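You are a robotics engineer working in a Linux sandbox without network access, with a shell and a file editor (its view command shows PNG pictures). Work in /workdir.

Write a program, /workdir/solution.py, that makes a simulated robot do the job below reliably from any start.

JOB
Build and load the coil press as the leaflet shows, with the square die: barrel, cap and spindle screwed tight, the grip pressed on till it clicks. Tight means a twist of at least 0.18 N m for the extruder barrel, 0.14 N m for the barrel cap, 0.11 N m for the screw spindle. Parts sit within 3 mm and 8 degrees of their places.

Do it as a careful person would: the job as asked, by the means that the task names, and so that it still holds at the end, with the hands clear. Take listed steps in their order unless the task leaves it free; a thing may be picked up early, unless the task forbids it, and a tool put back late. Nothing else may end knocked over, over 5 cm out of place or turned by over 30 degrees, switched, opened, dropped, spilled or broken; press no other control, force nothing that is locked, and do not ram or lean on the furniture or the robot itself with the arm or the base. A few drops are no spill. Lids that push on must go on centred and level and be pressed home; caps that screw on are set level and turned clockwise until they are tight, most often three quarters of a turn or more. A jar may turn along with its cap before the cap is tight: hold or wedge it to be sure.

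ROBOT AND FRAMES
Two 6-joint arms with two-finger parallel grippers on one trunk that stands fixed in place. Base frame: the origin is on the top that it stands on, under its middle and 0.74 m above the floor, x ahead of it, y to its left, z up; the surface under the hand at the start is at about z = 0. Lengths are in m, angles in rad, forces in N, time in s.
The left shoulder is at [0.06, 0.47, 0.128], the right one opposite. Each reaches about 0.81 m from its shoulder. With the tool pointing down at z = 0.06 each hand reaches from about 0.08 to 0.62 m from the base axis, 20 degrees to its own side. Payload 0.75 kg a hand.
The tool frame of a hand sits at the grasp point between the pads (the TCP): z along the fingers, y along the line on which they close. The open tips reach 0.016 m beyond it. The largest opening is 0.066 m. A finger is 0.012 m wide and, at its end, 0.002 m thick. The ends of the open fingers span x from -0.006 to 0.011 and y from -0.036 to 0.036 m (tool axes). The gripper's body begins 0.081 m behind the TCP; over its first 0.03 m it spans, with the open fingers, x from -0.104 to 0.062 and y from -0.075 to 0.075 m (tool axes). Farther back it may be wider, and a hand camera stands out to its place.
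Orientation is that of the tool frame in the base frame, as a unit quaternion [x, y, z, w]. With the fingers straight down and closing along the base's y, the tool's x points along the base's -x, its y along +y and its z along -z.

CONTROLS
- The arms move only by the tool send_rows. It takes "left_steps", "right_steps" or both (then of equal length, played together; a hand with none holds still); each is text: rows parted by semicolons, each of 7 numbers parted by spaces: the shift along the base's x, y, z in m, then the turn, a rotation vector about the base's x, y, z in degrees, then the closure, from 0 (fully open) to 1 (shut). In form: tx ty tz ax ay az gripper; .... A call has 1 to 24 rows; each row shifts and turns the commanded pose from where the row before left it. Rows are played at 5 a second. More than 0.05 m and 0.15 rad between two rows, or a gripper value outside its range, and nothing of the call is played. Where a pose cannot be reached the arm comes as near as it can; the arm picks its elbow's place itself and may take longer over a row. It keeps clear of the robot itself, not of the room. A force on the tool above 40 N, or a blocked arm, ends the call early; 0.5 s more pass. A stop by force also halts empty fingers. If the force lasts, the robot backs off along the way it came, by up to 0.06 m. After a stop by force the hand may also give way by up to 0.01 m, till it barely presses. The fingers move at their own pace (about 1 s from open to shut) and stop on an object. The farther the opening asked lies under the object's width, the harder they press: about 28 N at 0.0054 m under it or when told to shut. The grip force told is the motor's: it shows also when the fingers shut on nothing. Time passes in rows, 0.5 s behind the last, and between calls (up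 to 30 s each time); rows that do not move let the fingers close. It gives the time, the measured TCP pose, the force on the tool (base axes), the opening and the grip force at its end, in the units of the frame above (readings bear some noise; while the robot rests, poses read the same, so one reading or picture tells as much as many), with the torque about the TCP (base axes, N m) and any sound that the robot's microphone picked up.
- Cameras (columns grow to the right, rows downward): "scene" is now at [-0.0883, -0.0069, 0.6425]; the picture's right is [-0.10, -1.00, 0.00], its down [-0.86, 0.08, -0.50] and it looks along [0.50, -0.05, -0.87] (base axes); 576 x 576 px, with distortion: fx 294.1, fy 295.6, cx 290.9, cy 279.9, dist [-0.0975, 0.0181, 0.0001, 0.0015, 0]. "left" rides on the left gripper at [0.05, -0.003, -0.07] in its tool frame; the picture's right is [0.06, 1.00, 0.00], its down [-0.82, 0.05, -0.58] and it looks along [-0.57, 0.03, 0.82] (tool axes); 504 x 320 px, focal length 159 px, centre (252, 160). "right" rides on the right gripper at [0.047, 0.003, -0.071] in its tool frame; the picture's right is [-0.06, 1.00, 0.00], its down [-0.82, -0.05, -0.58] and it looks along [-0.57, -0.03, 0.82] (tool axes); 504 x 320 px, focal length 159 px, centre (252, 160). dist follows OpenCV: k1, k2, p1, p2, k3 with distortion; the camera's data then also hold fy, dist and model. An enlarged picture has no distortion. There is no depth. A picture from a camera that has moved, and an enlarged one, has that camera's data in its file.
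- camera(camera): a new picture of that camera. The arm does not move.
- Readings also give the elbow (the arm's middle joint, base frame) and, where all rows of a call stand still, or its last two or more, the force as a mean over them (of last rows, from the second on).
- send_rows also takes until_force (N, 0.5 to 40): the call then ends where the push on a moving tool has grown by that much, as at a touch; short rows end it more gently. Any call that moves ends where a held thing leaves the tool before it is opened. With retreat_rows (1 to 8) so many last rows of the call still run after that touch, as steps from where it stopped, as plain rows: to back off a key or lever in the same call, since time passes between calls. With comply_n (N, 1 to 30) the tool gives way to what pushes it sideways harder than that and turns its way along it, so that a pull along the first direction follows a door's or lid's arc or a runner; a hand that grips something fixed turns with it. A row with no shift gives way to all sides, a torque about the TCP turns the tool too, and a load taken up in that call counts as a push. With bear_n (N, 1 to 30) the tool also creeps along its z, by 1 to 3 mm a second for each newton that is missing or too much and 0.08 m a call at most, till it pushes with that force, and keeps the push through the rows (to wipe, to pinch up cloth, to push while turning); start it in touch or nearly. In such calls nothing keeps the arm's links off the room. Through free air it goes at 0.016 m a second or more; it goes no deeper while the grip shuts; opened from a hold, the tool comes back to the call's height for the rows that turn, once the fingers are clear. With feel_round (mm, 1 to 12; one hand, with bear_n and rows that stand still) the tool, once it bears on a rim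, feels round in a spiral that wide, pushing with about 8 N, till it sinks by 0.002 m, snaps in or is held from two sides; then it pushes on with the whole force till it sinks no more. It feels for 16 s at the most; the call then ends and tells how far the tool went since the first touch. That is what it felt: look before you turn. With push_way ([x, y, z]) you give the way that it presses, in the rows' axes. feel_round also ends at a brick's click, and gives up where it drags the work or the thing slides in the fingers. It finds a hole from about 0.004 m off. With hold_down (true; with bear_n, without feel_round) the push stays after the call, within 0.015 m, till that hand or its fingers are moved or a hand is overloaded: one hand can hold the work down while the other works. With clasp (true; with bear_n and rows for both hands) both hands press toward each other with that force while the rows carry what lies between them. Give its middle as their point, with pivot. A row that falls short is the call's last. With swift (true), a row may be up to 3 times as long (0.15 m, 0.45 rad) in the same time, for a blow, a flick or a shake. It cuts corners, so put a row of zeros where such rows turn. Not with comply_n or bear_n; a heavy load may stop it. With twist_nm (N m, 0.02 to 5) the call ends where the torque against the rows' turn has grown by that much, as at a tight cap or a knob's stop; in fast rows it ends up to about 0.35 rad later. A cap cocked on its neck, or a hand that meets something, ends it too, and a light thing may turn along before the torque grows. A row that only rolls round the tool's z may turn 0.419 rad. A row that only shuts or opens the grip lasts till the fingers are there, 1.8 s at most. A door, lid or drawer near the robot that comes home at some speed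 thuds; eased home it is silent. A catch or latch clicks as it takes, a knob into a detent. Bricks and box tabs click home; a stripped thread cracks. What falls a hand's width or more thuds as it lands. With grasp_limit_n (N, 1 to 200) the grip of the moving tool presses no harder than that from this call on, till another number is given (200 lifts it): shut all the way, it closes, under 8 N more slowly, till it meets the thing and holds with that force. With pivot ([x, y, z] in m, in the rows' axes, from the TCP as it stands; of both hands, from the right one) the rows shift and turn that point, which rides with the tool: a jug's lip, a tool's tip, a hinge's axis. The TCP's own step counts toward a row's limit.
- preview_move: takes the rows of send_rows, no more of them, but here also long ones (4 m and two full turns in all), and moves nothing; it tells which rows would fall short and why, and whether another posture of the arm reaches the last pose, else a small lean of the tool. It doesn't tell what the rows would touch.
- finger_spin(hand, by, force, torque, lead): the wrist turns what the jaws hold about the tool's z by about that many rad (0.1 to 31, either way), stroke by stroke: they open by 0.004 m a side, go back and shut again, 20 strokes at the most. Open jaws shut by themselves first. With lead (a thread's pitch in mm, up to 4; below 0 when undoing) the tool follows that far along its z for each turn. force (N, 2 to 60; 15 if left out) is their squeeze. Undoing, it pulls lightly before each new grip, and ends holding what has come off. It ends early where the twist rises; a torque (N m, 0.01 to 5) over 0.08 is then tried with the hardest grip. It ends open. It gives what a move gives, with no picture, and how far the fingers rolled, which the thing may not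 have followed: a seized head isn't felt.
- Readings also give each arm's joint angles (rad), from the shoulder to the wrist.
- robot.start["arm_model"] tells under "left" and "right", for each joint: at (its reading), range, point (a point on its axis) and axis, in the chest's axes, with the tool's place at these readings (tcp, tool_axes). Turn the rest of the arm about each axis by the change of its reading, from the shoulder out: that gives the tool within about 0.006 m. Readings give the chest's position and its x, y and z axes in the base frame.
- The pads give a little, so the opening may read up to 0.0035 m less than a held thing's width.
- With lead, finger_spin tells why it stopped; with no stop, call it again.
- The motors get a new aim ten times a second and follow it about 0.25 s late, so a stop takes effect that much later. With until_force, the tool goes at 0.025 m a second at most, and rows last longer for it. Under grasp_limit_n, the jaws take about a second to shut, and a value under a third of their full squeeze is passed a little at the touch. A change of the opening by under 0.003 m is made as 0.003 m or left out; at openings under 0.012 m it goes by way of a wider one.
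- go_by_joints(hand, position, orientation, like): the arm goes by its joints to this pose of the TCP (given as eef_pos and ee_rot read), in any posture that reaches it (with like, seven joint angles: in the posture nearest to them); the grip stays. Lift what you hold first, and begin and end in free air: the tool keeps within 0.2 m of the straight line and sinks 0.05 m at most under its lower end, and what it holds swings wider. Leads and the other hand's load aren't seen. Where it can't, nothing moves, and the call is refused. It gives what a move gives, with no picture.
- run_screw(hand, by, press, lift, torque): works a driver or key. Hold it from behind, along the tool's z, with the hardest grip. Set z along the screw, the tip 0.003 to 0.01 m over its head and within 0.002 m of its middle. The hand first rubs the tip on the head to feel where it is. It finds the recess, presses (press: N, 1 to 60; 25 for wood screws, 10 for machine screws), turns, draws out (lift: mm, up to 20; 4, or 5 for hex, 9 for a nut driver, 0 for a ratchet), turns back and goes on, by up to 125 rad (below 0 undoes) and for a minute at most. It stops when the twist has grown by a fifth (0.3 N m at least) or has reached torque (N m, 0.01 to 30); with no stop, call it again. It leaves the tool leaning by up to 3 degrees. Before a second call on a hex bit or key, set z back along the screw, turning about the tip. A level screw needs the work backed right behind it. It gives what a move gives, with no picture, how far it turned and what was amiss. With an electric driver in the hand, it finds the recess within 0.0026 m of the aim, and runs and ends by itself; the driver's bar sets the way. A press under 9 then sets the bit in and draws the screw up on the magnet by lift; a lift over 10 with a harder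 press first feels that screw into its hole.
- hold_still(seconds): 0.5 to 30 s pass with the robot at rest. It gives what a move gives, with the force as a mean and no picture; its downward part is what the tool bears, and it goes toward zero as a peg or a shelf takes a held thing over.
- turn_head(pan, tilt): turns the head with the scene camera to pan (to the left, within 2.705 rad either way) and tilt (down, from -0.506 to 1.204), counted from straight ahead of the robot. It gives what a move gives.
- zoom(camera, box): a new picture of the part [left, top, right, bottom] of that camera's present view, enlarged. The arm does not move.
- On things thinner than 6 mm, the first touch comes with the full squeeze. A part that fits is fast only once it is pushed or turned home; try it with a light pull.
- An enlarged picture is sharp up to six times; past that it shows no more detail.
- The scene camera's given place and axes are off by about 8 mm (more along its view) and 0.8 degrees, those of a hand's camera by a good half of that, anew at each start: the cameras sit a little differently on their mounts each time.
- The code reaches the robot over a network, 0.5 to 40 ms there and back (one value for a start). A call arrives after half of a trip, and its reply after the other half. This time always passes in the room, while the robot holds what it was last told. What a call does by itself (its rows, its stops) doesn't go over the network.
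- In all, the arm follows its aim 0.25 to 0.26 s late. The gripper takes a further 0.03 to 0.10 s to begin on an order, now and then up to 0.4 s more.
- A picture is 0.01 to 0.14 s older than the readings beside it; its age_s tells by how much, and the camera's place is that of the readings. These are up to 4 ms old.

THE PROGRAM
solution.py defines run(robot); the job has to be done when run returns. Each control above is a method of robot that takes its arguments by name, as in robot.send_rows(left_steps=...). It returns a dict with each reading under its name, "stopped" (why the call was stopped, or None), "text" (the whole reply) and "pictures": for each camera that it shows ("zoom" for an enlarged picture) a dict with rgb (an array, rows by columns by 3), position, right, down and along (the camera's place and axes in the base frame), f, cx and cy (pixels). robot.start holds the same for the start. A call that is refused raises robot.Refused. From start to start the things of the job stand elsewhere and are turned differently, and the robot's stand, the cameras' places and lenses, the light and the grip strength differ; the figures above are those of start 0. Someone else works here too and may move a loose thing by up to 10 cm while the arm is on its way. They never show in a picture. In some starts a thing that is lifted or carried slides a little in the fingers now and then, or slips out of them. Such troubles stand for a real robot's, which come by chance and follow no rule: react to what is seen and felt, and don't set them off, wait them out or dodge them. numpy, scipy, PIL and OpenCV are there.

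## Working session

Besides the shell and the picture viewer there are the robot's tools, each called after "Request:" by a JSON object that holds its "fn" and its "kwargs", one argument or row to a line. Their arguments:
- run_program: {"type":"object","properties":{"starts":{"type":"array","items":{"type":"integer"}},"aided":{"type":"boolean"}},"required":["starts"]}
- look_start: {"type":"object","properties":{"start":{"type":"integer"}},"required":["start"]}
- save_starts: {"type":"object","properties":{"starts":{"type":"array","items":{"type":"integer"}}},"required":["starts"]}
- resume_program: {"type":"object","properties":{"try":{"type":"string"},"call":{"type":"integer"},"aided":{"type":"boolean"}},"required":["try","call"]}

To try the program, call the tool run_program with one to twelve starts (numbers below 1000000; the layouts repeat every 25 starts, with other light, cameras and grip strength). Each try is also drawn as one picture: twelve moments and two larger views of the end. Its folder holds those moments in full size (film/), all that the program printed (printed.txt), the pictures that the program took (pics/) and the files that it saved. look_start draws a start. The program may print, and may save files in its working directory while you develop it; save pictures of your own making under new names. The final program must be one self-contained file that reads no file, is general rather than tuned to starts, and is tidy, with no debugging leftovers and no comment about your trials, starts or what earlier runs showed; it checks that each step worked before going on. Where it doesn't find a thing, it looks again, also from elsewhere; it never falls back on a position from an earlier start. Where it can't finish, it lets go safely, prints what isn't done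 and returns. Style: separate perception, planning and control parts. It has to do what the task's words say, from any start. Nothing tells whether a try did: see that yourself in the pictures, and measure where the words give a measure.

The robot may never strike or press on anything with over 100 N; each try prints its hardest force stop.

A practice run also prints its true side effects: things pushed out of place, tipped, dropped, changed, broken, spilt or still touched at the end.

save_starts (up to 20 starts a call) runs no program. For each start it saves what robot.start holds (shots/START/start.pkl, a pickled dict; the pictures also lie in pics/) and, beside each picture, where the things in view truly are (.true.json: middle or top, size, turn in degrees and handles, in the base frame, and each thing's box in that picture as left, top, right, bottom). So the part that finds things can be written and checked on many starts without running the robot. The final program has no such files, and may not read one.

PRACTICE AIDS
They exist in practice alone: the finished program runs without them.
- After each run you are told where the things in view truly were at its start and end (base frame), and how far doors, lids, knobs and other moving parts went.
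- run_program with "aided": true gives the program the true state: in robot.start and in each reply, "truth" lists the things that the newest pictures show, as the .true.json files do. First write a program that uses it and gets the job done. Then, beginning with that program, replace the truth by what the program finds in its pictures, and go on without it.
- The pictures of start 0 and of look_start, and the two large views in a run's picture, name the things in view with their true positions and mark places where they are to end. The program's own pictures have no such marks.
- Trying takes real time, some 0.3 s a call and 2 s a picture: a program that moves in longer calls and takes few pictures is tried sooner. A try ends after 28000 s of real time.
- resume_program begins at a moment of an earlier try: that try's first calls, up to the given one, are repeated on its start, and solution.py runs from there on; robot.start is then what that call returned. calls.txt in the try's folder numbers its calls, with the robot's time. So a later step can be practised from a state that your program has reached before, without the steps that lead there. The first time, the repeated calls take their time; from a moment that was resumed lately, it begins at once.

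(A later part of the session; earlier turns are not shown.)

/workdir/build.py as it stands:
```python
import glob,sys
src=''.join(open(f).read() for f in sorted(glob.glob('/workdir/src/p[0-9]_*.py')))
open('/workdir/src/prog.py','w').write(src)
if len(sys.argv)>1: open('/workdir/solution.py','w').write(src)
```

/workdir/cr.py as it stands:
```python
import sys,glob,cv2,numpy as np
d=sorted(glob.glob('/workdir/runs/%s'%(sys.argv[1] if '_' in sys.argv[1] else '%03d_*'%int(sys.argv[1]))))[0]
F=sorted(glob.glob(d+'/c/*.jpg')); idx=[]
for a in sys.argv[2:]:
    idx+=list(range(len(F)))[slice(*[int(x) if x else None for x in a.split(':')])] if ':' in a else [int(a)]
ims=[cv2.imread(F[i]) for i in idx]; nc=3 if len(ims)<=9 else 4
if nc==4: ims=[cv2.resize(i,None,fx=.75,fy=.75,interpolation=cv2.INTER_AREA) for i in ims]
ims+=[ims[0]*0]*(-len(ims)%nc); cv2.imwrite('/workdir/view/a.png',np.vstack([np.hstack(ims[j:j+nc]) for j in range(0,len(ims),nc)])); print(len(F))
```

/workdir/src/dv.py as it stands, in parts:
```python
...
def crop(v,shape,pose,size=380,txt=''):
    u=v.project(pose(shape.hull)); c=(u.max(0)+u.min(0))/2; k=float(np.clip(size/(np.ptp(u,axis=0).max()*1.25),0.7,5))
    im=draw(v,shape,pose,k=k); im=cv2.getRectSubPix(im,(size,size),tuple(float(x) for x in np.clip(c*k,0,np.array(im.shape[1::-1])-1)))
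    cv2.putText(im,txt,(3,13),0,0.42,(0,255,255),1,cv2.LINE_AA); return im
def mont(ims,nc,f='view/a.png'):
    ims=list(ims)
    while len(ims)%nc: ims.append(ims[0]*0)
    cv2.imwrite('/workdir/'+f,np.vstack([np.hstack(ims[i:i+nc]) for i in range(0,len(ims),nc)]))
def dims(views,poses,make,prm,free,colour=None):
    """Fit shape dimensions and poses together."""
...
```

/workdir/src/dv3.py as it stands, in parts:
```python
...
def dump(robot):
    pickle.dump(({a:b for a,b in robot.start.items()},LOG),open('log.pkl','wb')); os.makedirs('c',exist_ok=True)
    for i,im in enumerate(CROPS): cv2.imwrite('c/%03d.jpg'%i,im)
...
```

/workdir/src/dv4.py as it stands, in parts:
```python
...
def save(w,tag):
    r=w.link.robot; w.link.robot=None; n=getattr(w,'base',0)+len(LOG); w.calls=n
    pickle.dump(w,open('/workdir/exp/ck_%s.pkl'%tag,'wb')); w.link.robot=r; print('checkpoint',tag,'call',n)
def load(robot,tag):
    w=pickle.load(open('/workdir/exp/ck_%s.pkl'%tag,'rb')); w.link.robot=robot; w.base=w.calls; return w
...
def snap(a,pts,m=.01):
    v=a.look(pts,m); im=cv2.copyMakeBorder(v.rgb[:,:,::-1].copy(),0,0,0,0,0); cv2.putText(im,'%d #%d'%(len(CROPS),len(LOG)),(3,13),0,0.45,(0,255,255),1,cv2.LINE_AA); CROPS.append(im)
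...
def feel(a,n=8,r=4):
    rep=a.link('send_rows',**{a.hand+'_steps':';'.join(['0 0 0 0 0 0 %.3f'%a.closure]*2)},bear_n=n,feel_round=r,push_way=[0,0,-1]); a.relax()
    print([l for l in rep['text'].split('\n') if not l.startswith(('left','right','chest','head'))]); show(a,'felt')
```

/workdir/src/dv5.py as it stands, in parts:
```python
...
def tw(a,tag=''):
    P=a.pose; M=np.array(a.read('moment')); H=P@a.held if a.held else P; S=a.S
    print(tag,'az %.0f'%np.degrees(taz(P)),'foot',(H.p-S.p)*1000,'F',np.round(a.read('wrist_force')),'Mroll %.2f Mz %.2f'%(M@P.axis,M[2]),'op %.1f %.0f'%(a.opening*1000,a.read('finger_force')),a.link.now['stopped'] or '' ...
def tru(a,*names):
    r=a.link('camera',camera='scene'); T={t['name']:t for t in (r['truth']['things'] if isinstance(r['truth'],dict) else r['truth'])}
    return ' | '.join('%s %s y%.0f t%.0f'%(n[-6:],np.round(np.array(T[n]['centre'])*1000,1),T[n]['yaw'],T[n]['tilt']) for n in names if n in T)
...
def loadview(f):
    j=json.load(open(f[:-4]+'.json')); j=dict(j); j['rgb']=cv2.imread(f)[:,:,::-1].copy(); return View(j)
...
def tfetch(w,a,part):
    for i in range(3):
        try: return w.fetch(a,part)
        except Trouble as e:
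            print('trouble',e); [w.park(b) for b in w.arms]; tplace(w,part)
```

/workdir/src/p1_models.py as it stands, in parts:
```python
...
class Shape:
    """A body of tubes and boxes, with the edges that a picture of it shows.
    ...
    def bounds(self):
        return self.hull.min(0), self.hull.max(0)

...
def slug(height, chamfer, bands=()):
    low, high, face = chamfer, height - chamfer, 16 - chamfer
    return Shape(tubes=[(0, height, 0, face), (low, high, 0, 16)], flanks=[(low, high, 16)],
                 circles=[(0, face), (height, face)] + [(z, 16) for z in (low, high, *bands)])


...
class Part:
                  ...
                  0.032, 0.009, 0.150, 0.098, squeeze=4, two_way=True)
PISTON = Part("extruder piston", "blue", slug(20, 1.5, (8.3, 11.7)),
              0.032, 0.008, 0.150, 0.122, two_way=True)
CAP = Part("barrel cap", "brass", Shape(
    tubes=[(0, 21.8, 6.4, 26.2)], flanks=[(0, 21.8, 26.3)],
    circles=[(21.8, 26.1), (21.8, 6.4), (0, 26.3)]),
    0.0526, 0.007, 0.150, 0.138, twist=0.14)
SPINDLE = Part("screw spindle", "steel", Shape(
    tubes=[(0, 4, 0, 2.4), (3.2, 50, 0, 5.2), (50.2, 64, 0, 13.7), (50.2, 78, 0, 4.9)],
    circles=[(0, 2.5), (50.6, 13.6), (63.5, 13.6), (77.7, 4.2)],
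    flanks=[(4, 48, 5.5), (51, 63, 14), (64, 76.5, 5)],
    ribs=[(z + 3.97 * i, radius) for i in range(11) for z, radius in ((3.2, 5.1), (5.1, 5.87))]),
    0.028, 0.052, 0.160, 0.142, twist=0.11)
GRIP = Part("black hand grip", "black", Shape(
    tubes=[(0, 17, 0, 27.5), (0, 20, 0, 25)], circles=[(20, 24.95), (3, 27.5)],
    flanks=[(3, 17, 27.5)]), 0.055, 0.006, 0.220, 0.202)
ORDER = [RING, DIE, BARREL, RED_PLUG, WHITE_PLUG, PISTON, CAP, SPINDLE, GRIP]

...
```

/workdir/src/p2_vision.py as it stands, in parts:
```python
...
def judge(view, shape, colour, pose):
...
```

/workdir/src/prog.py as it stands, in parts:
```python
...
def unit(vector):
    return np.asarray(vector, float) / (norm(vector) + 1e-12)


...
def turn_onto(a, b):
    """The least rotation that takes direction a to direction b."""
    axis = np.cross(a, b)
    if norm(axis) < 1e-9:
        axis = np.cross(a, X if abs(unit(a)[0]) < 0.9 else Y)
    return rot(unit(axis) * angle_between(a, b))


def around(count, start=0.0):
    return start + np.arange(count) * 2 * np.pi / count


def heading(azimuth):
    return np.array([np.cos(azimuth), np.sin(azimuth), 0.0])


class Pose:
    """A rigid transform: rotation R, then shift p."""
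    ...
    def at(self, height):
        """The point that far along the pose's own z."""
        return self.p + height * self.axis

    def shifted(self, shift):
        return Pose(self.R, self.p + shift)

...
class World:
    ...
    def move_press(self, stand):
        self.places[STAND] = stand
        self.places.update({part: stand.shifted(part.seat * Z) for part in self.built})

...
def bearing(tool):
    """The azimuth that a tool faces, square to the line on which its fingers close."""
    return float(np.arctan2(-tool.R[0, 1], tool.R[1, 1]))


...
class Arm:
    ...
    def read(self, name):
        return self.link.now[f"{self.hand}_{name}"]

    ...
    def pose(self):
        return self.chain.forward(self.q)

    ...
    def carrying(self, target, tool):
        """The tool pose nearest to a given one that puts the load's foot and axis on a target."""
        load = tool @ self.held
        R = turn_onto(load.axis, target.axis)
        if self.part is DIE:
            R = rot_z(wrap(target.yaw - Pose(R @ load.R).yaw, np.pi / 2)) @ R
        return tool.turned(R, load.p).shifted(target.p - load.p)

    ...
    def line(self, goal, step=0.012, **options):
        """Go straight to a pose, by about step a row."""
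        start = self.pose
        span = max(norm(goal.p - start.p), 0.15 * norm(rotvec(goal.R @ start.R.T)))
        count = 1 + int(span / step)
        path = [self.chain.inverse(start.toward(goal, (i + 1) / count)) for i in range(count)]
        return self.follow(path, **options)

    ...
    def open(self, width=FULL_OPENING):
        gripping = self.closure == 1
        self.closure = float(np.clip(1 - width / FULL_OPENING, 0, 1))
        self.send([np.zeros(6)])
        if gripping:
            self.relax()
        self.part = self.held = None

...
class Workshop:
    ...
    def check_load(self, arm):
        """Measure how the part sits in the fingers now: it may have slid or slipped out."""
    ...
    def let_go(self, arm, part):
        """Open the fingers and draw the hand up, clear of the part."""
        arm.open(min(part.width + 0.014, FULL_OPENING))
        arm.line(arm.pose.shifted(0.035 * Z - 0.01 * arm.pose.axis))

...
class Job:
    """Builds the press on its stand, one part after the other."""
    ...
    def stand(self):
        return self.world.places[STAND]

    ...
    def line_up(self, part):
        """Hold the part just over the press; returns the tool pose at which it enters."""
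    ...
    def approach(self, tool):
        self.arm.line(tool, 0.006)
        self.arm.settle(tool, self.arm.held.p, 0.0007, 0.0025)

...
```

Request:
{"fn": "resume_program", "kwargs": {
  "try": "040_start0",
  "call": 1048,
  "aided": true
}}

```text
start 0: the program crashed; ended at 1807 s after 99 calls; force stops 0; side effects: none; picture: runs/041_start0/film.png
truly, at the start (base frame, m): extruder stand middle [0.53, -0.075, 0.046], turned 90.0 degrees; sealing ring middle [0.49, -0.345, 0.023], turned 90.0 degrees; square die middle [0.58, -0.295, 0.023], turned 90.0 degrees; terracotta clay plug middle [0.366, 0.052, 0.018], turned -136.0 degrees; white clay plug middle [0.351, 0.12, 0.016], turned 93.0 degrees; extruder piston middle [0.573, 0.119, 0.022], turned -99.0 degrees; extruder barrel middle [0.436, -0.255, 0.037], turned -52.0 degrees; barrel cap middle [0.395, -0.042, 0.023], turned 157.0 degrees; screw spindle middle [0.446, 0.288, 0.012], turned 10.0 degrees; black hand grip middle [0.549, 0.27, 0.021], turned 152.0 degrees; coil press leaflet middle [0.207, -0.02, 0.133], turned 91.0 degrees; coil press ware board middle [0.51, -0.075, 0.02], turned 90.0 degrees; strap die middle [0.58, -0.225, 0.023], turned 90.0 degrees; teal t-shirt middle [0.382, 0.415, 0.035], its own corners (two of the hem, then the upper outer ends) [[0.462, 0.409, 0.002], [0.383, 0.389, 0.001], [0.364, 0.513, 0.001], [0.442, 0.342, 0.003]], the middle of its top edge [0.289, 0.467, 0.002], 18% lying open; round die middle [0.58, -0.365, 0.023], turned 90.0 degrees; blue towel middle [0.323, -0.541, 0.019], its own corners [[0.266, -0.623, 0.001], [0.216, -0.476, 0.002], [0.312, -0.466, 0.029], [0.437, -0.581, 0.001]], 25% lying open
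truly, at the end (base frame, m): extruder stand middle [0.531, -0.075, 0.046], turned 89.0 degrees; sealing ring middle [0.531, -0.074, 0.064], turned 56.0 degrees; extruder barrel middle [0.531, -0.075, 0.114], turned -14.0 degrees; barrel cap middle [0.531, -0.075, 0.162], turned -66.0 degrees; screw spindle middle [0.531, -0.075, 0.193], turned -162.0 degrees; black hand grip middle [0.424, -0.001, 0.022], turned 23.0 degrees; blue towel middle [0.323, -0.541, 0.019], its own corners [[0.266, -0.623, 0.001], [0.216, -0.476, 0.002], [0.312, -0.466, 0.029], [0.437, -0.581, 0.001]], 25% lying open; teal t-shirt middle [0.382, 0.415, 0.035], its own corners (two of the hem, then the upper outer ends) [[0.462, 0.409, 0.002], [0.383, 0.389, 0.001], [0.364, 0.513, 0.001], [0.442, 0.342, 0.003]], the middle of its top edge [0.289, 0.467, 0.002], 18% lying open; folded teal t-shirt middle [0.545, 0.668, 0.031], turned 91.0 degrees; folded teal t-shirt middle [0.537, 0.663, 0.01], turned 89.0 degrees; round die middle [0.58, -0.365, 0.023], turned 90.0 degrees
N 27.5 M0 -0.04 -0.04/0.47 -0.03/0.45 -0.12/0.50 [ -1.1    3.33 201.63] pindle [531. -75. 193.] y-160 t0 |  stand [531. -75.  46.] y89 t0
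N 28.0 M0 0.07 -0.07/0.46 -0.06/0.41 -0.07/0.49 [ -2.93   3.37 200.87] pindle [531. -75. 193.] y-162 t0 |  stand [531. -75.  46.] y89 t0
 c0 #40 l and grip [548.5 268.9  18.2][-0.01  0.37  0.93] e0.70 c0.96 s1.00
ferry left 0.4 s cost 1.7
 c1 #44 l and grip [550.1 266.4  18.6][-0.    0.37  0.93] e0.69 c1.00 s1.00
 c2 #52 l and grip [549.9 265.9  49.3][-0.    0.37  0.93] e0.63 c1.00 s0.92
pick l black hand grip cost 1.7 lean 24 tool [ 0.11  0.03 -0.99] held [ 8.2 -0.  26.7][-0.4   0.01 -0.91] op 0.0548 -> [420.   5.  12.][0. 0. 1.]
 c3 #55 l and grip [419.1   4.5  54.4][0.03 0.   1.  ] e0.67 c1.00 s0.93
 c4 #66 r and grip [425.7   1.5  30.3][ 0.05 -0.42  0.91] e0.54 c0.97 s1.00
ferry right 0.7 s cost 1.9
 c5 #70 r and grip [420.6  -2.   20.5][ 0.03 -0.4   0.91] e0.41 c1.00 s1.00
trouble the black hand grip has moved
 c6 #78 r and grip [424.5   0.2  30.1][ 0.11 -0.36  0.93] e0.63 c0.97 s1.00
 c7 #83 r and grip [417.7  -1.9  20.2][ 0.06 -0.14  0.99] e0.37 c1.00 s0.94
trouble the black hand grip has moved
 c8 #92 r and grip [426.5  -2.9  28.2][-0.04 -0.17  0.98] e0.64 c0.97 s1.00
 c9 #96 r and grip [421.3  -6.   38.1][ 0.03 -0.15  0.99] e0.33 c1.00 s1.00
trouble the black hand grip has moved
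Traceback (most recent call last):
  File "solution.py", line 10, in run
    tool=job.line_up(GRIP); print(tru(a,GRIP.name,SPINDLE.name),job.stand.p*1000); save(w,'gripover')
  File "/workdir/src/prog.py", line 1432, in line_up
    way = arm.held.inv
          ^^^^^^^^^^^^
AttributeError: 'NoneType' object has no attribute 'inv'
```

```bash
cd /workdir && python cr.py 41 0:10
```

```text
10
```

View /workdir/view/a.png

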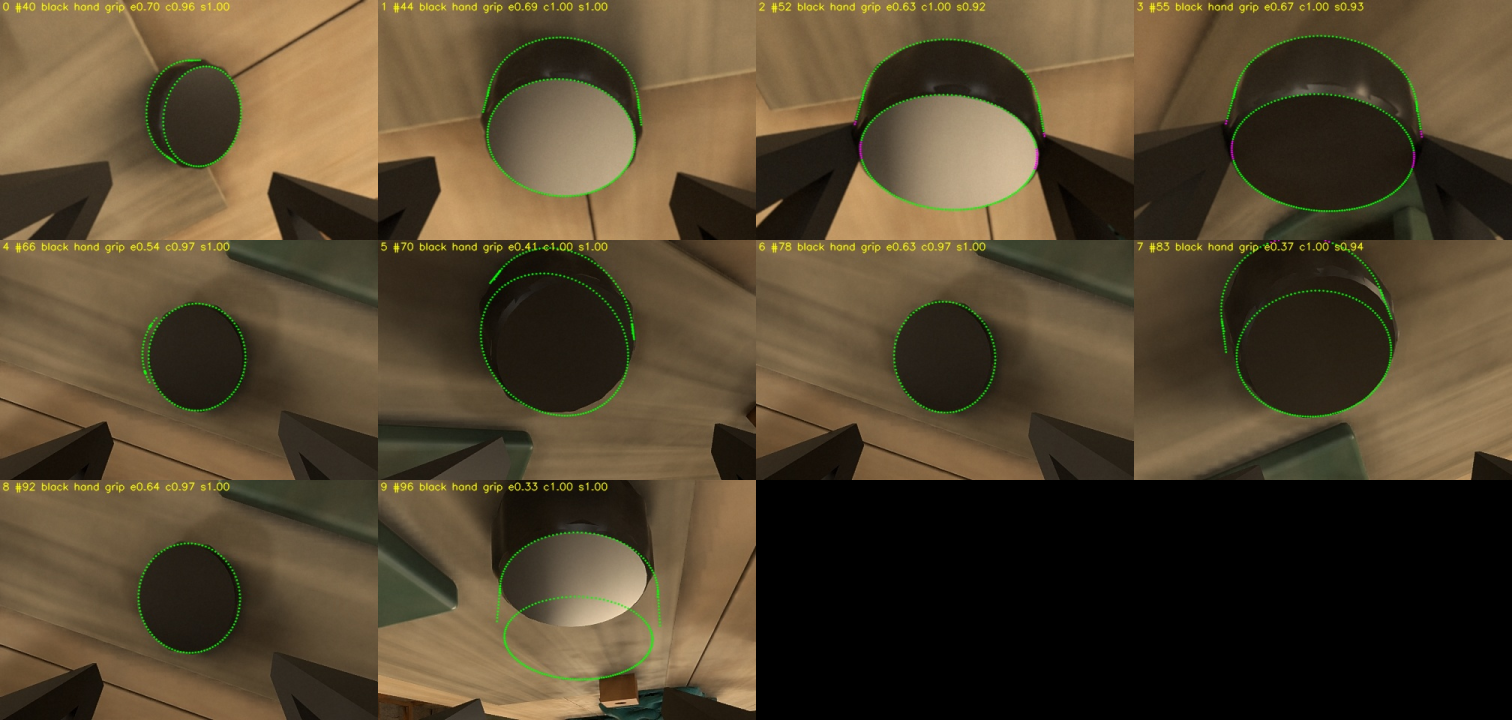

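```bash
cd /workdir && python - <<'E'
s=open('src/p1_models.py').read()
s=s.replace("circles=[(20, 24.95), (3, 27.5)],\n    flanks=[(3, 17, 27.5)]), 0.055, 0.006, 0.220, 0.202)","circles=[(20, 25), (17, 27.6), (3, 27.6)],\n    flanks=[(3, 17, 27.6)]), 0.055, 0.006, 0.220, 0.206)")
open('src/p1_models.py','w').write(s)
E
python build.py; cat > solution.py <<'E'
import sys; sys.path.insert(0,'/workdir/src')
from dv5 import *
def run(robot):
  try:
    w=load(robot,'sp1'); L,a=w.arms; job=Job(w,a); a.S=job.stand; z=.1425
    w.world.built.append(SPINDLE); w.world.move_press(job.stand); w.let_go(a,SPINDLE)
    tfetch(w,a,GRIP); save(w,'gripheld')
    tool=job.line_up(GRIP); print(tru(a,GRIP.name,SPINDLE.name),job.stand.p*1000); save(w,'gripover')
    job.approach(tool.shifted(.004*Z)); snap(a,job.stand.at(.22)[None],.04)
    for d in (0,.004,.008,.012,.016):
        a.line(tool.shifted(-d*Z),.002,force=-1*Z); tw(a); print(tru(a,GRIP.name))
    snap(a,job.stand.at(.22)[None],.04)
    save(w,'gripdown')
  finally: dump(robot)
E
```

```text
(no output)
```

Request:
{"fn": "resume_program", "kwargs": {
  "try": "040_start0",
  "call": 1048,
  "aided": true
}}

```text
start 0: the program ran to its end; ended at 1714 s after 67 calls; force stops 0; side effects: extruder wheel is still touched; picture: runs/042_start0/film.png
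truly, at the start (base frame, m): extruder stand middle [0.53, -0.075, 0.046], turned 90.0 degrees; sealing ring middle [0.49, -0.345, 0.023], turned 90.0 degrees; square die middle [0.58, -0.295, 0.023], turned 90.0 degrees; terracotta clay plug middle [0.366, 0.052, 0.018], turned -136.0 degrees; white clay plug middle [0.351, 0.12, 0.016], turned 93.0 degrees; extruder piston middle [0.573, 0.119, 0.022], turned -99.0 degrees; extruder barrel middle [0.436, -0.255, 0.037], turned -52.0 degrees; barrel cap middle [0.395, -0.042, 0.023], turned 157.0 degrees; screw spindle middle [0.446, 0.288, 0.012], turned 10.0 degrees; black hand grip middle [0.549, 0.27, 0.021], turned 152.0 degrees; coil press leaflet middle [0.207, -0.02, 0.133], turned 91.0 degrees; coil press ware board middle [0.51, -0.075, 0.02], turned 90.0 degrees; strap die middle [0.58, -0.225, 0.023], turned 90.0 degrees; teal t-shirt middle [0.382, 0.415, 0.035], its own corners (two of the hem, then the upper outer ends) [[0.462, 0.409, 0.002], [0.383, 0.389, 0.001], [0.364, 0.513, 0.001], [0.442, 0.342, 0.003]], the middle of its top edge [0.289, 0.467, 0.002], 18% lying open; round die middle [0.58, -0.365, 0.023], turned 90.0 degrees; blue towel middle [0.323, -0.541, 0.019], its own corners [[0.266, -0.623, 0.001], [0.216, -0.476, 0.002], [0.312, -0.466, 0.029], [0.437, -0.581, 0.001]], 25% lying open
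truly, at the end (base frame, m): extruder stand middle [0.531, -0.075, 0.046], turned 89.0 degrees; sealing ring middle [0.531, -0.074, 0.064], turned 56.0 degrees; extruder barrel middle [0.531, -0.075, 0.114], turned -14.0 degrees; barrel cap middle [0.531, -0.075, 0.161], turned -66.0 degrees; screw spindle middle [0.531, -0.075, 0.193], turned -155.0 degrees; black hand grip middle [0.536, -0.075, 0.242], turned 32.0 degrees; coil press ware board middle [0.511, -0.075, 0.02], turned 90.0 degrees; strap die middle [0.581, -0.225, 0.023], turned 90.0 degrees; teal t-shirt middle [0.382, 0.415, 0.035], its own corners (two of the hem, then the upper outer ends) [[0.462, 0.409, 0.002], [0.383, 0.389, 0.001], [0.364, 0.513, 0.001], [0.442, 0.342, 0.003]], the middle of its top edge [0.289, 0.467, 0.002], 18% lying open; folded teal t-shirt middle [0.545, 0.668, 0.031], turned 91.0 degrees; coil press leaflet middle [0.201, -0.022, 0.133], turned 93.0 degrees; round die middle [0.581, -0.365, 0.023], turned 90.0 degrees; folded teal t-shirt middle [0.537, 0.663, 0.01], turned 89.0 degrees
 c0 #8 l and grip [548.8 268.6  17.3][-0.01  0.38  0.93] e0.62 c0.95 s1.00
ferry left 0.7 s cost 1.7
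 c1 #12 l and grip [550.5 267.   18.3][-0.    0.36  0.93] e0.58 c1.00 s1.00
 c2 #18 l and grip [550.4 265.8  49.4][0.01 0.36 0.93] e0.54 c1.00 s0.84
 c3 #19 l and grip [550.5 266.   49.2][0.   0.36 0.93] e0.59 c1.00 s0.83
pick l black hand grip cost 1.7 lean 24 tool [ 0.12  0.02 -0.99] held [ 8.4  0.2 25.6][-0.41 -0.   -0.91] op 0.0548 -> [420.   5.  12.][0. 0. 1.]
 c4 #22 l and grip [419.3   7.   51.1][ 0.02 -0.02  1.  ] e0.57 c1.00 s0.84
 c5 #23 l and grip [419.4   6.9  51. ][ 0.02 -0.02  1.  ] e0.61 c1.00 s0.82
 c6 #34 r and grip [422.3   0.4  20.7][ 0.23 -0.14  0.96] e0.49 c0.97 s1.00
 c7 #38 r and grip [421.1  -2.7  16.2][ 0.07 -0.01  1.  ] e0.45 c1.00 s1.00
 c8 #43 r and grip [417.8  -4.2  44.6][0.01 0.   1.  ] e0.60 c1.00 s0.74
 c9 #44 r and grip [418.   -4.1  44.6][0.01 0.   1.  ] e0.66 c1.00 s0.73
pick r black hand grip cost 1.6 lean 48 tool [ 0.48  0.48 -0.74] held [15.3  0.5 19.8][-0.74 -0.   -0.67] op 0.0548 -> [528.7 -77.1 234.3][0. 0. 1.]
checkpoint gripheld call 1092
 c10 #47 r stand [529.  -75.4  14.6][-0. -0.  1.] e0.61 c1.00 s1.00
 c11 #49 r and grip [527.9 -76.3 254.9][0.   0.01 1.  ] e0.59 c1.00 s0.75
 c12 #50 r and grip [528.1 -76.2 254.9][0.   0.01 1.  ] e0.64 c1.00 s0.73
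d grip [534. -74. 262.] y32 t0 | pindle [531. -75. 193.] y-155 t0 [528.52 -76.26  14.65]
checkpoint gripover call 1099
 az 40 foot [  0.54  -1.04 221.13] F [6. 3. 6.] Mroll 0.00 Mz 0.02 op 54.8 27  
d grip [535. -76. 243.] y32 t0
 az 40 foot [  1.26  -0.4  220.16] F [11.  7. 11.] Mroll 0.05 Mz 0.02 op 54.8 28  
d grip [536. -75. 242.] y32 t0
 az 40 foot [  2.03   0.02 220.07] F [12.  9. 14.] Mroll 0.08 Mz -0.02 op 54.8 28  
d grip [536. -75. 242.] y32 t0
 az 40 foot [  2.24   0.12 220.03] F [ 9.  6. 12.] Mroll 0.10 Mz 0.02 op 54.8 28  
d grip [536. -75. 242.] y32 t0
 az 40 foot [  2.39   0.32 219.88] F [10.  7. 16.] Mroll 0.12 Mz 0.01 op 54.8 28  
d grip [536. -75. 242.] y32 t0
checkpoint gripdown call 1115
```

```bash
cd /workdir && python cr.py 42 6:15
```

```text
15
```

View /workdir/view/a.png

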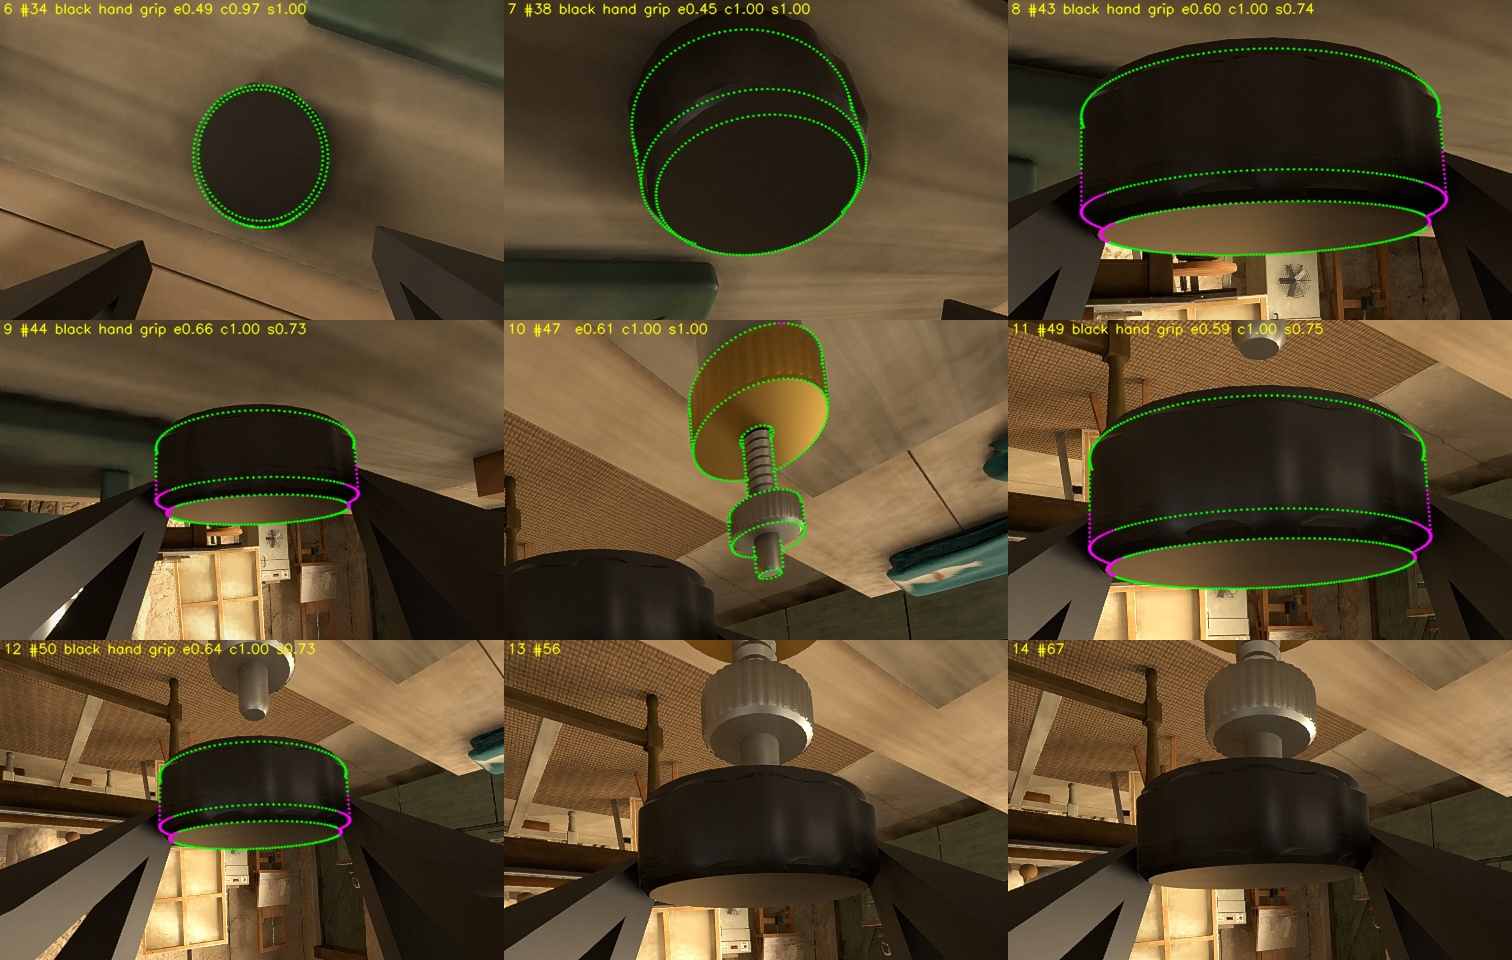

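```bash
cd /workdir && cat > exp/g7.py <<'E'
import sys; sys.path.insert(0,'/workdir/src')
from dv5 import *
def views(run,idx): 
    F=sorted(glob.glob('/workdir/runs/%03d_start0/pics/*zoom.png'%run),key=lambda f:int(os.path.basename(f).split('_')[0])); return [loadview(F[i]) for i in idx]
def initial(v,sh,ds):
    best=None
    for d in ds:
        c=v.pose.p+unit(v.ray(v.size/2))*d; h=sh.bounds[1][2]
        s=dv3._locate(v,sh,None,[Pose(turn_onto(Z,a),c-unit(a)*h/2) for a in [Z]+[Z+.4*heading(b) for b in around(4)]],.015,keep=2)
        if not best or s.score>best.score: best=s
    return best.pose
ims=[]
def go(V,mk,prm,free,ds):
    sh=mk(type('o',(),prm)); Ps=[initial(v,sh,ds) for v in V]
    prm,sh,P2=dims(V,Ps,mk,prm,free); print(prm,[round(judge(v,sh,None,p).edges,2) for v,p in zip(V,P2)]); ims.extend(crop(v,sh,p,300) for v,p in zip(V,P2))
go(views(42,[1,2,4,8,11]),lambda o:Shape(tubes=[(0,20,0,min(o.r,o.rb)-.1),(2.5,17.5,0,27)],circles=[(20,o.r),(0,o.rb)]),dict(r=26,rb=26),['r','rb'],(.09,.12))
go(views(35,[4,5,7,8,10]),lambda o:Shape(tubes=[(0,20,0,o.rf-.1),(o.c,20-o.c,0,o.r-.1)],circles=[(20,o.rf),(0,o.rf),(o.c,o.r),(20-o.c,o.r),(o.b0,o.r),(o.b1,o.r)],flanks=[(o.c,20-o.c,o.r)]),dict(r=16,rf=14.5,c=1.5,b0=8.3,b1=11.7),['r','rf','c','b0','b1'],(.09,.12))
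go(views(35,[11,12,13,15]),lambda o:Shape(tubes=[(0,22,o.ri,min(o.rt,o.rb)-.1)],circles=[(22,o.rt),(22,o.ri),(0,o.rb)],flanks=[(0,22,o.r)]),dict(r=26.4,rt=26.2,rb=26.4,ri=6.4),['r','rt','rb','ri'],(.09,.12,.15))
mont(ims,5)
E
time python exp/g7.py
```

```text
{'r': 26.13, 'rb': 26.28} [0.57, 0.53, 0.41, 0.75, 0.37]
{'r': 15.9, 'rf': 14.45, 'c': 1.7, 'b0': 8.39, 'b1': 11.6} [0.78, 0.8, 0.4, 0.81, 0.52]
{'r': 26.83, 'rt': 26.51, 'rb': 26.52, 'ri': 6.43} [0.48, 0.85, 0.89, 0.56]
real	0m17.072s
user	0m11.511s
sys	0m0.125s
```

View /workdir/view/a.png

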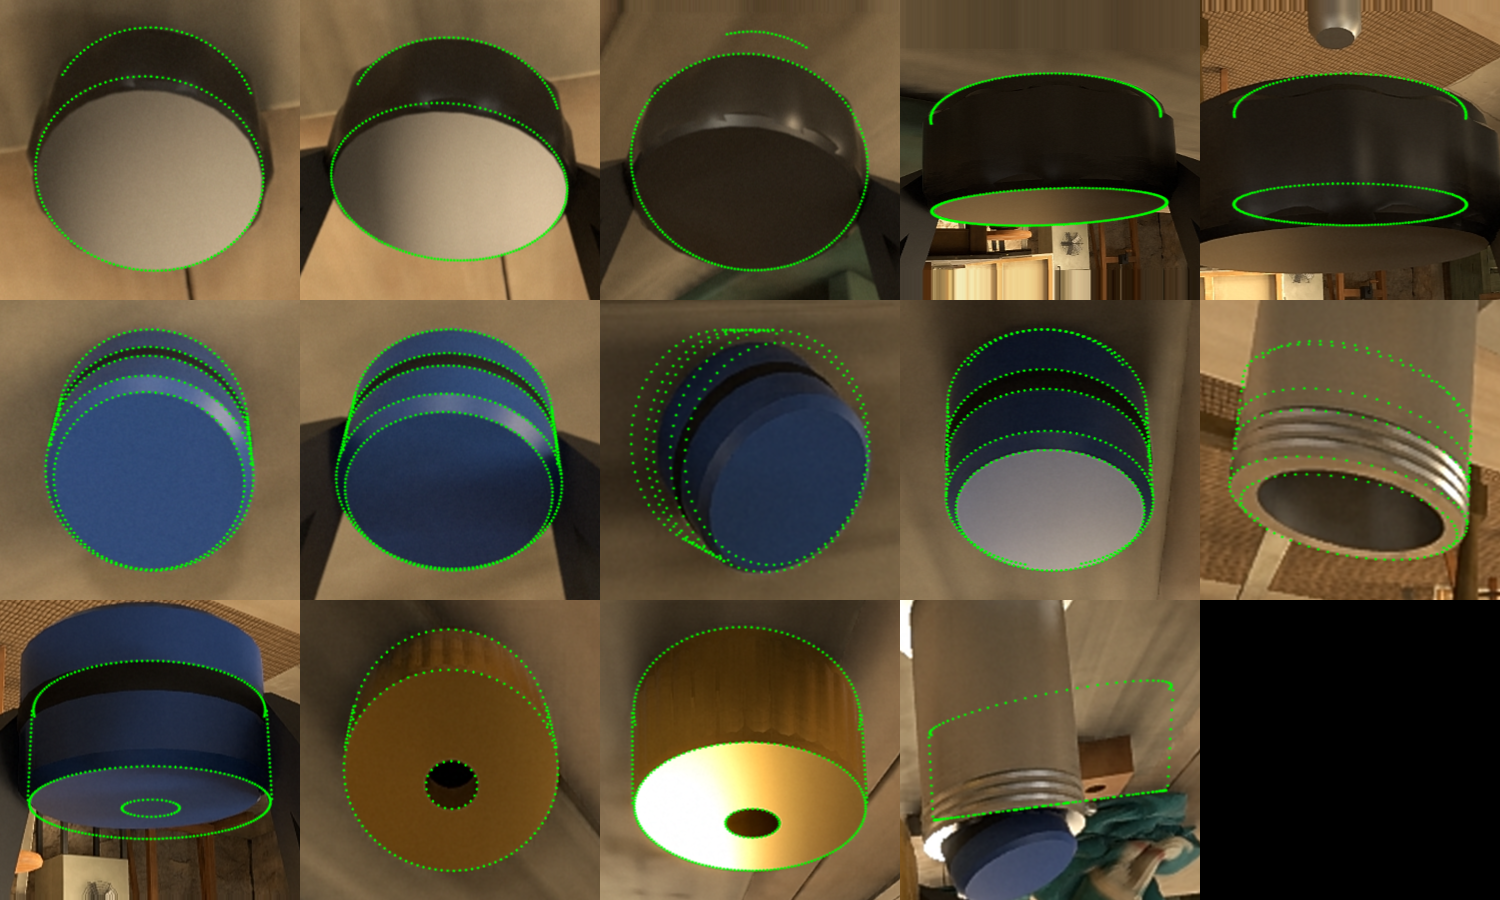

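```bash
cd /workdir && python - <<'E'
s=open('src/p1_models.py').read()
a=s.index('GRIP = Part('); b=s.index('ORDER = ')
s=s[:a]+'''GRIP = Part("black hand grip", "black", Shape(
    tubes=[(2, 18, 0, 27.6), (0, 20, 0, 25.9)], circles=[(20, 26.1), (0, 26.1)],
    flanks=[(3, 17, 28.5)]), 0.056, 0.006, 0.220, 0.206)
'''+s[b:]
a=s.index('CAP = Part('); b=s.index('SPINDLE = Part(')
s=s[:a]+'''CAP = Part("barrel cap", "brass", Shape(
    tubes=[(0, 22, 6.4, 26.5)], flanks=[(0, 22, 26.7)], circles=[(22, 26.5), (22, 6.4), (0, 26.5)]),
    0.053, 0.007, 0.150, 0.138, twist=0.14)
'''+s[b:]
s=s.replace("slug(20, 1.5, (8.3, 11.7))","slug(20, 1.6, (8.4, 11.6))")
open('src/p1_models.py','w').write(s)
E
python build.py
cat > solution.py <<'E'
import sys; sys.path.insert(0,'/workdir/src')
from dv5 import *
def run(robot):
  try:
    w=load(robot,'gripdown'); L,a=w.arms; job=Job(w,a); a.S=job.stand
    h=a.held; w.check_load(a); print(tru(a,GRIP.name))
    feel(a,8,6); tw(a); print(tru(a,GRIP.name)); 
    for f in (5,10,15,20,25):
        a.line(a.pose,force=-f*Z); tw(a,f); print(tru(a,GRIP.name))
    snap(a,job.stand.at(.22)[None],.04)
    save(w,'gripdone')
  finally: dump(robot)
E
```

```text
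(no output)
```

Request:
{"fn": "resume_program", "kwargs": {
  "try": "042_start0",
  "call": 1115,
  "aided": true
}}

```text
start 0: the program ran to its end; ended at 1738 s after 16 calls; force stops 0; side effects: none; picture: runs/043_start0/film.png
truly, at the start (base frame, m): extruder stand middle [0.53, -0.075, 0.046], turned 90.0 degrees; sealing ring middle [0.49, -0.345, 0.023], turned 90.0 degrees; square die middle [0.58, -0.295, 0.023], turned 90.0 degrees; terracotta clay plug middle [0.366, 0.052, 0.018], turned -136.0 degrees; white clay plug middle [0.351, 0.12, 0.016], turned 93.0 degrees; extruder piston middle [0.573, 0.119, 0.022], turned -99.0 degrees; extruder barrel middle [0.436, -0.255, 0.037], turned -52.0 degrees; barrel cap middle [0.395, -0.042, 0.023], turned 157.0 degrees; screw spindle middle [0.446, 0.288, 0.012], turned 10.0 degrees; black hand grip middle [0.549, 0.27, 0.021], turned 152.0 degrees; coil press leaflet middle [0.207, -0.02, 0.133], turned 91.0 degrees; coil press ware board middle [0.51, -0.075, 0.02], turned 90.0 degrees; strap die middle [0.58, -0.225, 0.023], turned 90.0 degrees; teal t-shirt middle [0.382, 0.415, 0.035], its own corners (two of the hem, then the upper outer ends) [[0.462, 0.409, 0.002], [0.383, 0.389, 0.001], [0.364, 0.513, 0.001], [0.442, 0.342, 0.003]], the middle of its top edge [0.289, 0.467, 0.002], 18% lying open; round die middle [0.58, -0.365, 0.023], turned 90.0 degrees; blue towel middle [0.323, -0.541, 0.019], its own corners [[0.266, -0.623, 0.001], [0.216, -0.476, 0.002], [0.312, -0.466, 0.029], [0.437, -0.581, 0.001]], 25% lying open
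truly, at the end (base frame, m): extruder stand middle [0.53, -0.075, 0.046], turned 89.0 degrees; sealing ring middle [0.53, -0.074, 0.064], turned 57.0 degrees; extruder barrel middle [0.53, -0.075, 0.114], turned -14.0 degrees; barrel cap middle [0.53, -0.075, 0.161], turned -66.0 degrees; screw spindle middle [0.53, -0.075, 0.193], turned -154.0 degrees; black hand grip middle [0.531, -0.075, 0.228], turned -13.0 degrees; coil press ware board middle [0.511, -0.075, 0.02], turned 90.0 degrees; strap die middle [0.58, -0.225, 0.023], turned 90.0 degrees; teal t-shirt middle [0.382, 0.415, 0.035], its own corners (two of the hem, then the upper outer ends) [[0.462, 0.409, 0.002], [0.383, 0.389, 0.001], [0.364, 0.513, 0.001], [0.442, 0.342, 0.003]], the middle of its top edge [0.289, 0.467, 0.002], 18% lying open; round die middle [0.58, -0.365, 0.023], turned 90.0 degrees; coil press leaflet middle [0.201, -0.022, 0.133], turned 93.0 degrees; folded teal t-shirt middle [0.545, 0.668, 0.031], turned 91.0 degrees; folded teal t-shirt middle [0.537, 0.663, 0.01], turned 89.0 degrees
 c0 #1 r and grip [531.  -76.2 236. ][-0.05 -0.03  1.  ] e0.45 c1.00 s0.79
 c1 #2 r and grip [532.  -76.1 234. ][0.01 0.01 1.  ] e0.86 c1.00 s0.81
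d grip [536. -75. 242.] y32 t0
['t: 1732.3', 'the right tool went since the first touch: [0.0033, 0.0064, -0.01]', 'stops so far: 1, the hardest at 45 N', 'stopped in row 2 (right hand): it sank and bears again, or is held from two sides; the commanded pose is now the measured one']
felt r t 1732.3 [530.29 -74.04 248.92] [34.55 28.54] F [-3.0, -2.7, -2.2] M [0.22, -0.24, 0.01] op 0.054 25.5 stopped in row 2 (right hand): it sank and bears again, or is held from two sides; the commanded pose is now the measured one
 az 40 foot [  7.06   6.87 209.66] F [-3. -3. -2.] Mroll 0.01 Mz 0.01 op 54.0 26 stopped in row 2 (right hand): it sank and bears again, or is held from two sides; the commanded pose is now the measured one ['the right tool went since the first touch: [0.0033, 0.0064, -0.01]', 'stopped in row 2 (right hand): it sank and bears again, or is held from two sides; the commanded pose is now the measured one']
d grip [539. -69. 237.] y25 t36
5 az 40 foot [  6.94   6.72 209.58] F [10. 10.  9.] Mroll 0.03 Mz -0.01 op 54.0 25  
d grip [539. -69. 237.] y25 t36
10 az 40 foot [  4.44   4.84 208.38] F [14. 11. 13.] Mroll 0.02 Mz -0.06 op 53.6 25  
d grip [536. -71. 236.] y24 t38
15 az 40 foot [ -1.8    3.53 207.2 ] F [ 7.  7. 13.] Mroll 0.14 Mz -0.01 op 53.3 24  
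d grip [531. -71. 237.] y23 t33
20 az 40 foot [ -9.27   1.7  205.39] F [ 9. 11. 21.] Mroll 0.03 Mz 0.02 op 53.6 25  
d grip [525. -72. 238.] y24 t30
25 az 40 foot [-21.19 -22.46 149.17] F [-5. -7. -2.] Mroll -0.03 Mz 0.02 op 0.0 19 stopped in row 2 (right hand): the held thing left the tool; the commanded pose is now the measured one ['stopped in row 2 (right hand): the held thing left the tool; the commanded pose is now the measured one']
d grip [531. -75. 228.] y-13 t0
checkpoint gripdone call 1131
```

```bash
cd /workdir
cat > solution.py <<'E'
import sys; sys.path.insert(0,'/workdir/src')
from dv5 import *
def run(robot):
  try:
    w=load(robot,'gripover'); L,a=w.arms; job=Job(w,a); a.S=job.stand
    a.held=a.held@Pose(p=(0,0,-.002)); w.check_load(a); w.check_load(a)
    tool=a.carrying(Pose(p=job.stand.at(GRIP.entry)),a.pose); u=heading(bearing(tool))
    for o in (.003,.002,.001,0,-.001,-.002,-.003,-.004):
        t=tool.shifted(o*u); job.approach(t.shifted(.005*Z)); s0=tru(a,GRIP.name)
        a.line(t.shifted(-.005*Z),.002,force=-1*Z); print(o,s0,'->',tru(a,GRIP.name,SPINDLE.name)); tw(a)
        a.line(a.pose.shifted(.012*Z),.004)
    job.approach(tool.shifted(.005*Z)); a.line(tool.shifted(-.008*Z),.002,force=-1*Z); tw(a); print(tru(a,GRIP.name))
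    save(w,'gripon')
    for f in (2,4,6,8):
        a.line(tool.shifted(-.015*Z),.002,force=-f*Z); tw(a,f); print(tru(a,GRIP.name))
    snap(a,job.stand.at(.22)[None],.04)
  finally: dump(robot)
E
```

```text
(no output)
```

Request:
{"fn": "resume_program", "kwargs": {
  "try": "042_start0",
  "call": 1099,
  "aided": true
}}

```text
start 0: the program ran to its end; ended at 1771 s after 81 calls; force stops 0; side effects: extruder wheel is still touched; picture: runs/044_start0/film.png
truly, at the start (base frame, m): extruder stand middle [0.53, -0.075, 0.046], turned 90.0 degrees; sealing ring middle [0.49, -0.345, 0.023], turned 90.0 degrees; square die middle [0.58, -0.295, 0.023], turned 90.0 degrees; terracotta clay plug middle [0.366, 0.052, 0.018], turned -136.0 degrees; white clay plug middle [0.351, 0.12, 0.016], turned 93.0 degrees; extruder piston middle [0.573, 0.119, 0.022], turned -99.0 degrees; extruder barrel middle [0.436, -0.255, 0.037], turned -52.0 degrees; barrel cap middle [0.395, -0.042, 0.023], turned 157.0 degrees; screw spindle middle [0.446, 0.288, 0.012], turned 10.0 degrees; black hand grip middle [0.549, 0.27, 0.021], turned 152.0 degrees; coil press leaflet middle [0.207, -0.02, 0.133], turned 91.0 degrees; coil press ware board middle [0.51, -0.075, 0.02], turned 90.0 degrees; strap die middle [0.58, -0.225, 0.023], turned 90.0 degrees; teal t-shirt middle [0.382, 0.415, 0.035], its own corners (two of the hem, then the upper outer ends) [[0.462, 0.409, 0.002], [0.383, 0.389, 0.001], [0.364, 0.513, 0.001], [0.442, 0.342, 0.003]], the middle of its top edge [0.289, 0.467, 0.002], 18% lying open; round die middle [0.58, -0.365, 0.023], turned 90.0 degrees; blue towel middle [0.323, -0.541, 0.019], its own corners [[0.266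, -0.623, 0.001], [0.216, -0.476, 0.002], [0.312, -0.466, 0.029], [0.437, -0.581, 0.001]], 25% lying open
truly, at the end (base frame, m): extruder stand middle [0.531, -0.075, 0.046], turned 89.0 degrees; sealing ring middle [0.531, -0.074, 0.064], turned 56.0 degrees; extruder barrel middle [0.531, -0.075, 0.114], turned -14.0 degrees; barrel cap middle [0.531, -0.075, 0.161], turned -66.0 degrees; screw spindle middle [0.531, -0.075, 0.193], turned -155.0 degrees; black hand grip middle [0.531, -0.076, 0.228], turned 32.0 degrees; coil press ware board middle [0.511, -0.075, 0.02], turned 90.0 degrees; strap die middle [0.581, -0.225, 0.023], turned 90.0 degrees; teal t-shirt middle [0.382, 0.415, 0.035], its own corners (two of the hem, then the upper outer ends) [[0.462, 0.409, 0.002], [0.383, 0.389, 0.001], [0.364, 0.513, 0.001], [0.442, 0.342, 0.003]], the middle of its top edge [0.289, 0.467, 0.002], 18% lying open; coil press leaflet middle [0.201, -0.022, 0.133], turned 93.0 degrees; round die middle [0.581, -0.365, 0.023], turned 90.0 degrees; folded teal t-shirt middle [0.545, 0.668, 0.031], turned 91.0 degrees; folded teal t-shirt middle [0.537, 0.663, 0.01], turned 89.0 degrees
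 c0 #1 r and grip [529.6 -75.6 254.7][0.   0.01 1.  ] e0.79 c1.00 s0.81
 c1 #2 r and grip [529.5 -75.6 254.7][0.   0.01 1.  ] e0.78 c1.00 s0.81
0.003 d grip [535. -73. 250.] y32 t1 -> d grip [535. -75. 242.] y32 t1 | pindle [531. -75. 193.] y-155 t0
 az 40 foot [  2.23  -0.38 219.61] F [ 6.  5. 12.] Mroll 0.01 Mz -0.02 op 54.8 27  
0.002 d grip [534. -73. 247.] y32 t1 -> d grip [534. -72. 242.] y32 t3 | pindle [531. -75. 193.] y-155 t0
 az 40 foot [  2.06   3.2  219.13] F [10.  9. 13.] Mroll -0.01 Mz -0.04 op 54.8 28  
0.001 d grip [533. -74. 247.] y32 t3 -> d grip [532. -75. 240.] y32 t4 | pindle [531. -75. 193.] y-155 t0
 az 40 foot [ -0.86  -0.13 217.16] F [4. 3. 6.] Mroll 0.05 Mz 0.00 op 54.8 28  
0 d grip [532. -75. 247.] y32 t4 -> d grip [532. -75. 231.] y32 t4 | pindle [531. -75. 193.] y-155 t0
 az 40 foot [ -1.05  -0.07 208.95] F [18. 15.  5.] Mroll 0.02 Mz 0.03 op 54.8 28  
-0.001 d grip [532. -76. 246.] y32 t3 -> d grip [533. -77. 242.] y32 t3 | pindle [531. -75. 193.] y-155 t0
 az 40 foot [  0.29  -2.14 219.33] F [ 8.  6. 10.] Mroll 0.06 Mz 0.00 op 54.8 28  
-0.002 d grip [531. -77. 247.] y32 t3 -> d grip [531. -75. 238.] y32 t3 | pindle [531. -75. 193.] y-155 t0
 az 40 foot [ -1.65  -0.15 215.33] F [10. 10.  7.] Mroll 0.01 Mz -0.02 op 54.8 28  
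-0.003 d grip [531. -77. 248.] y32 t2 -> d grip [529. -79. 242.] y32 t2 | pindle [531. -75. 193.] y-155 t0
 az 40 foot [ -3.29  -4.38 219.44] F [10.  6.  1.] Mroll 0.03 Mz 0.02 op 54.8 27  
-0.004 d grip [530. -77. 248.] y32 t2 -> d grip [531. -77. 242.] y32 t2 | pindle [531. -75. 193.] y-155 t0
 az 40 foot [ -1.61  -2.49 219.31] F [ 9.  6. 16.] Mroll 0.05 Mz 0.00 op 54.8 28  
 az 40 foot [ -0.41   0.31 211.66] F [0. 1. 8.] Mroll -0.03 Mz 0.03 op 54.8 27  
d grip [532. -75. 234.] y32 t6
checkpoint gripon call 1171
2 az 40 foot [ -0.71  -0.08 208.07] F [12. 12.  9.] Mroll 0.02 Mz 0.02 op 54.8 28  
d grip [532. -75. 231.] y32 t6
4 az 40 foot [ -1.12  -0.66 206.05] F [13. 12. 10.] Mroll 0.05 Mz 0.03 op 54.8 28  
d grip [532. -75. 229.] y32 t2
6 az 40 foot [ -1.98  -1.27 205.31] F [10. 10. 10.] Mroll 0.06 Mz 0.02 op 54.8 28  
d grip [531. -76. 228.] y32 t0
8 az 40 foot [ -2.09  -1.42 205.22] F [ 6.  7. 16.] Mroll -0.07 Mz -0.04 op 54.8 28  
d grip [531. -76. 228.] y32 t0
```

```bash
cd /workdir
grep -i -l "click\|sound\|heard" runs/04[34]*/calls.txt; cat > solution.py <<'E'
import sys; sys.path.insert(0,'/workdir/src')
from dv5 import *
def run(robot):
  try:
    w=load(robot,'gripon'); L,a=w.arms; job=Job(w,a); a.S=job.stand
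    tool=a.carrying(Pose(p=job.stand.at(GRIP.seat)),a.pose)
    a.line(tool,.002,force=-3*Z); tw(a); print(tru(a,GRIP.name))
    for f in (5,8,11,14,17,20,24):
        r=a.link('send_rows',right_steps=';'.join(['0 0 0 0 0 0 1']*8),bear_n=f,push_way=[0,0,-1]); tw(a,f); print(tru(a,GRIP.name))
    print(r['text']); print(r.keys())
    snap(a,job.stand.at(.22)[None],.04)
  finally: dump(robot)
E
```

```text
(no output)
```

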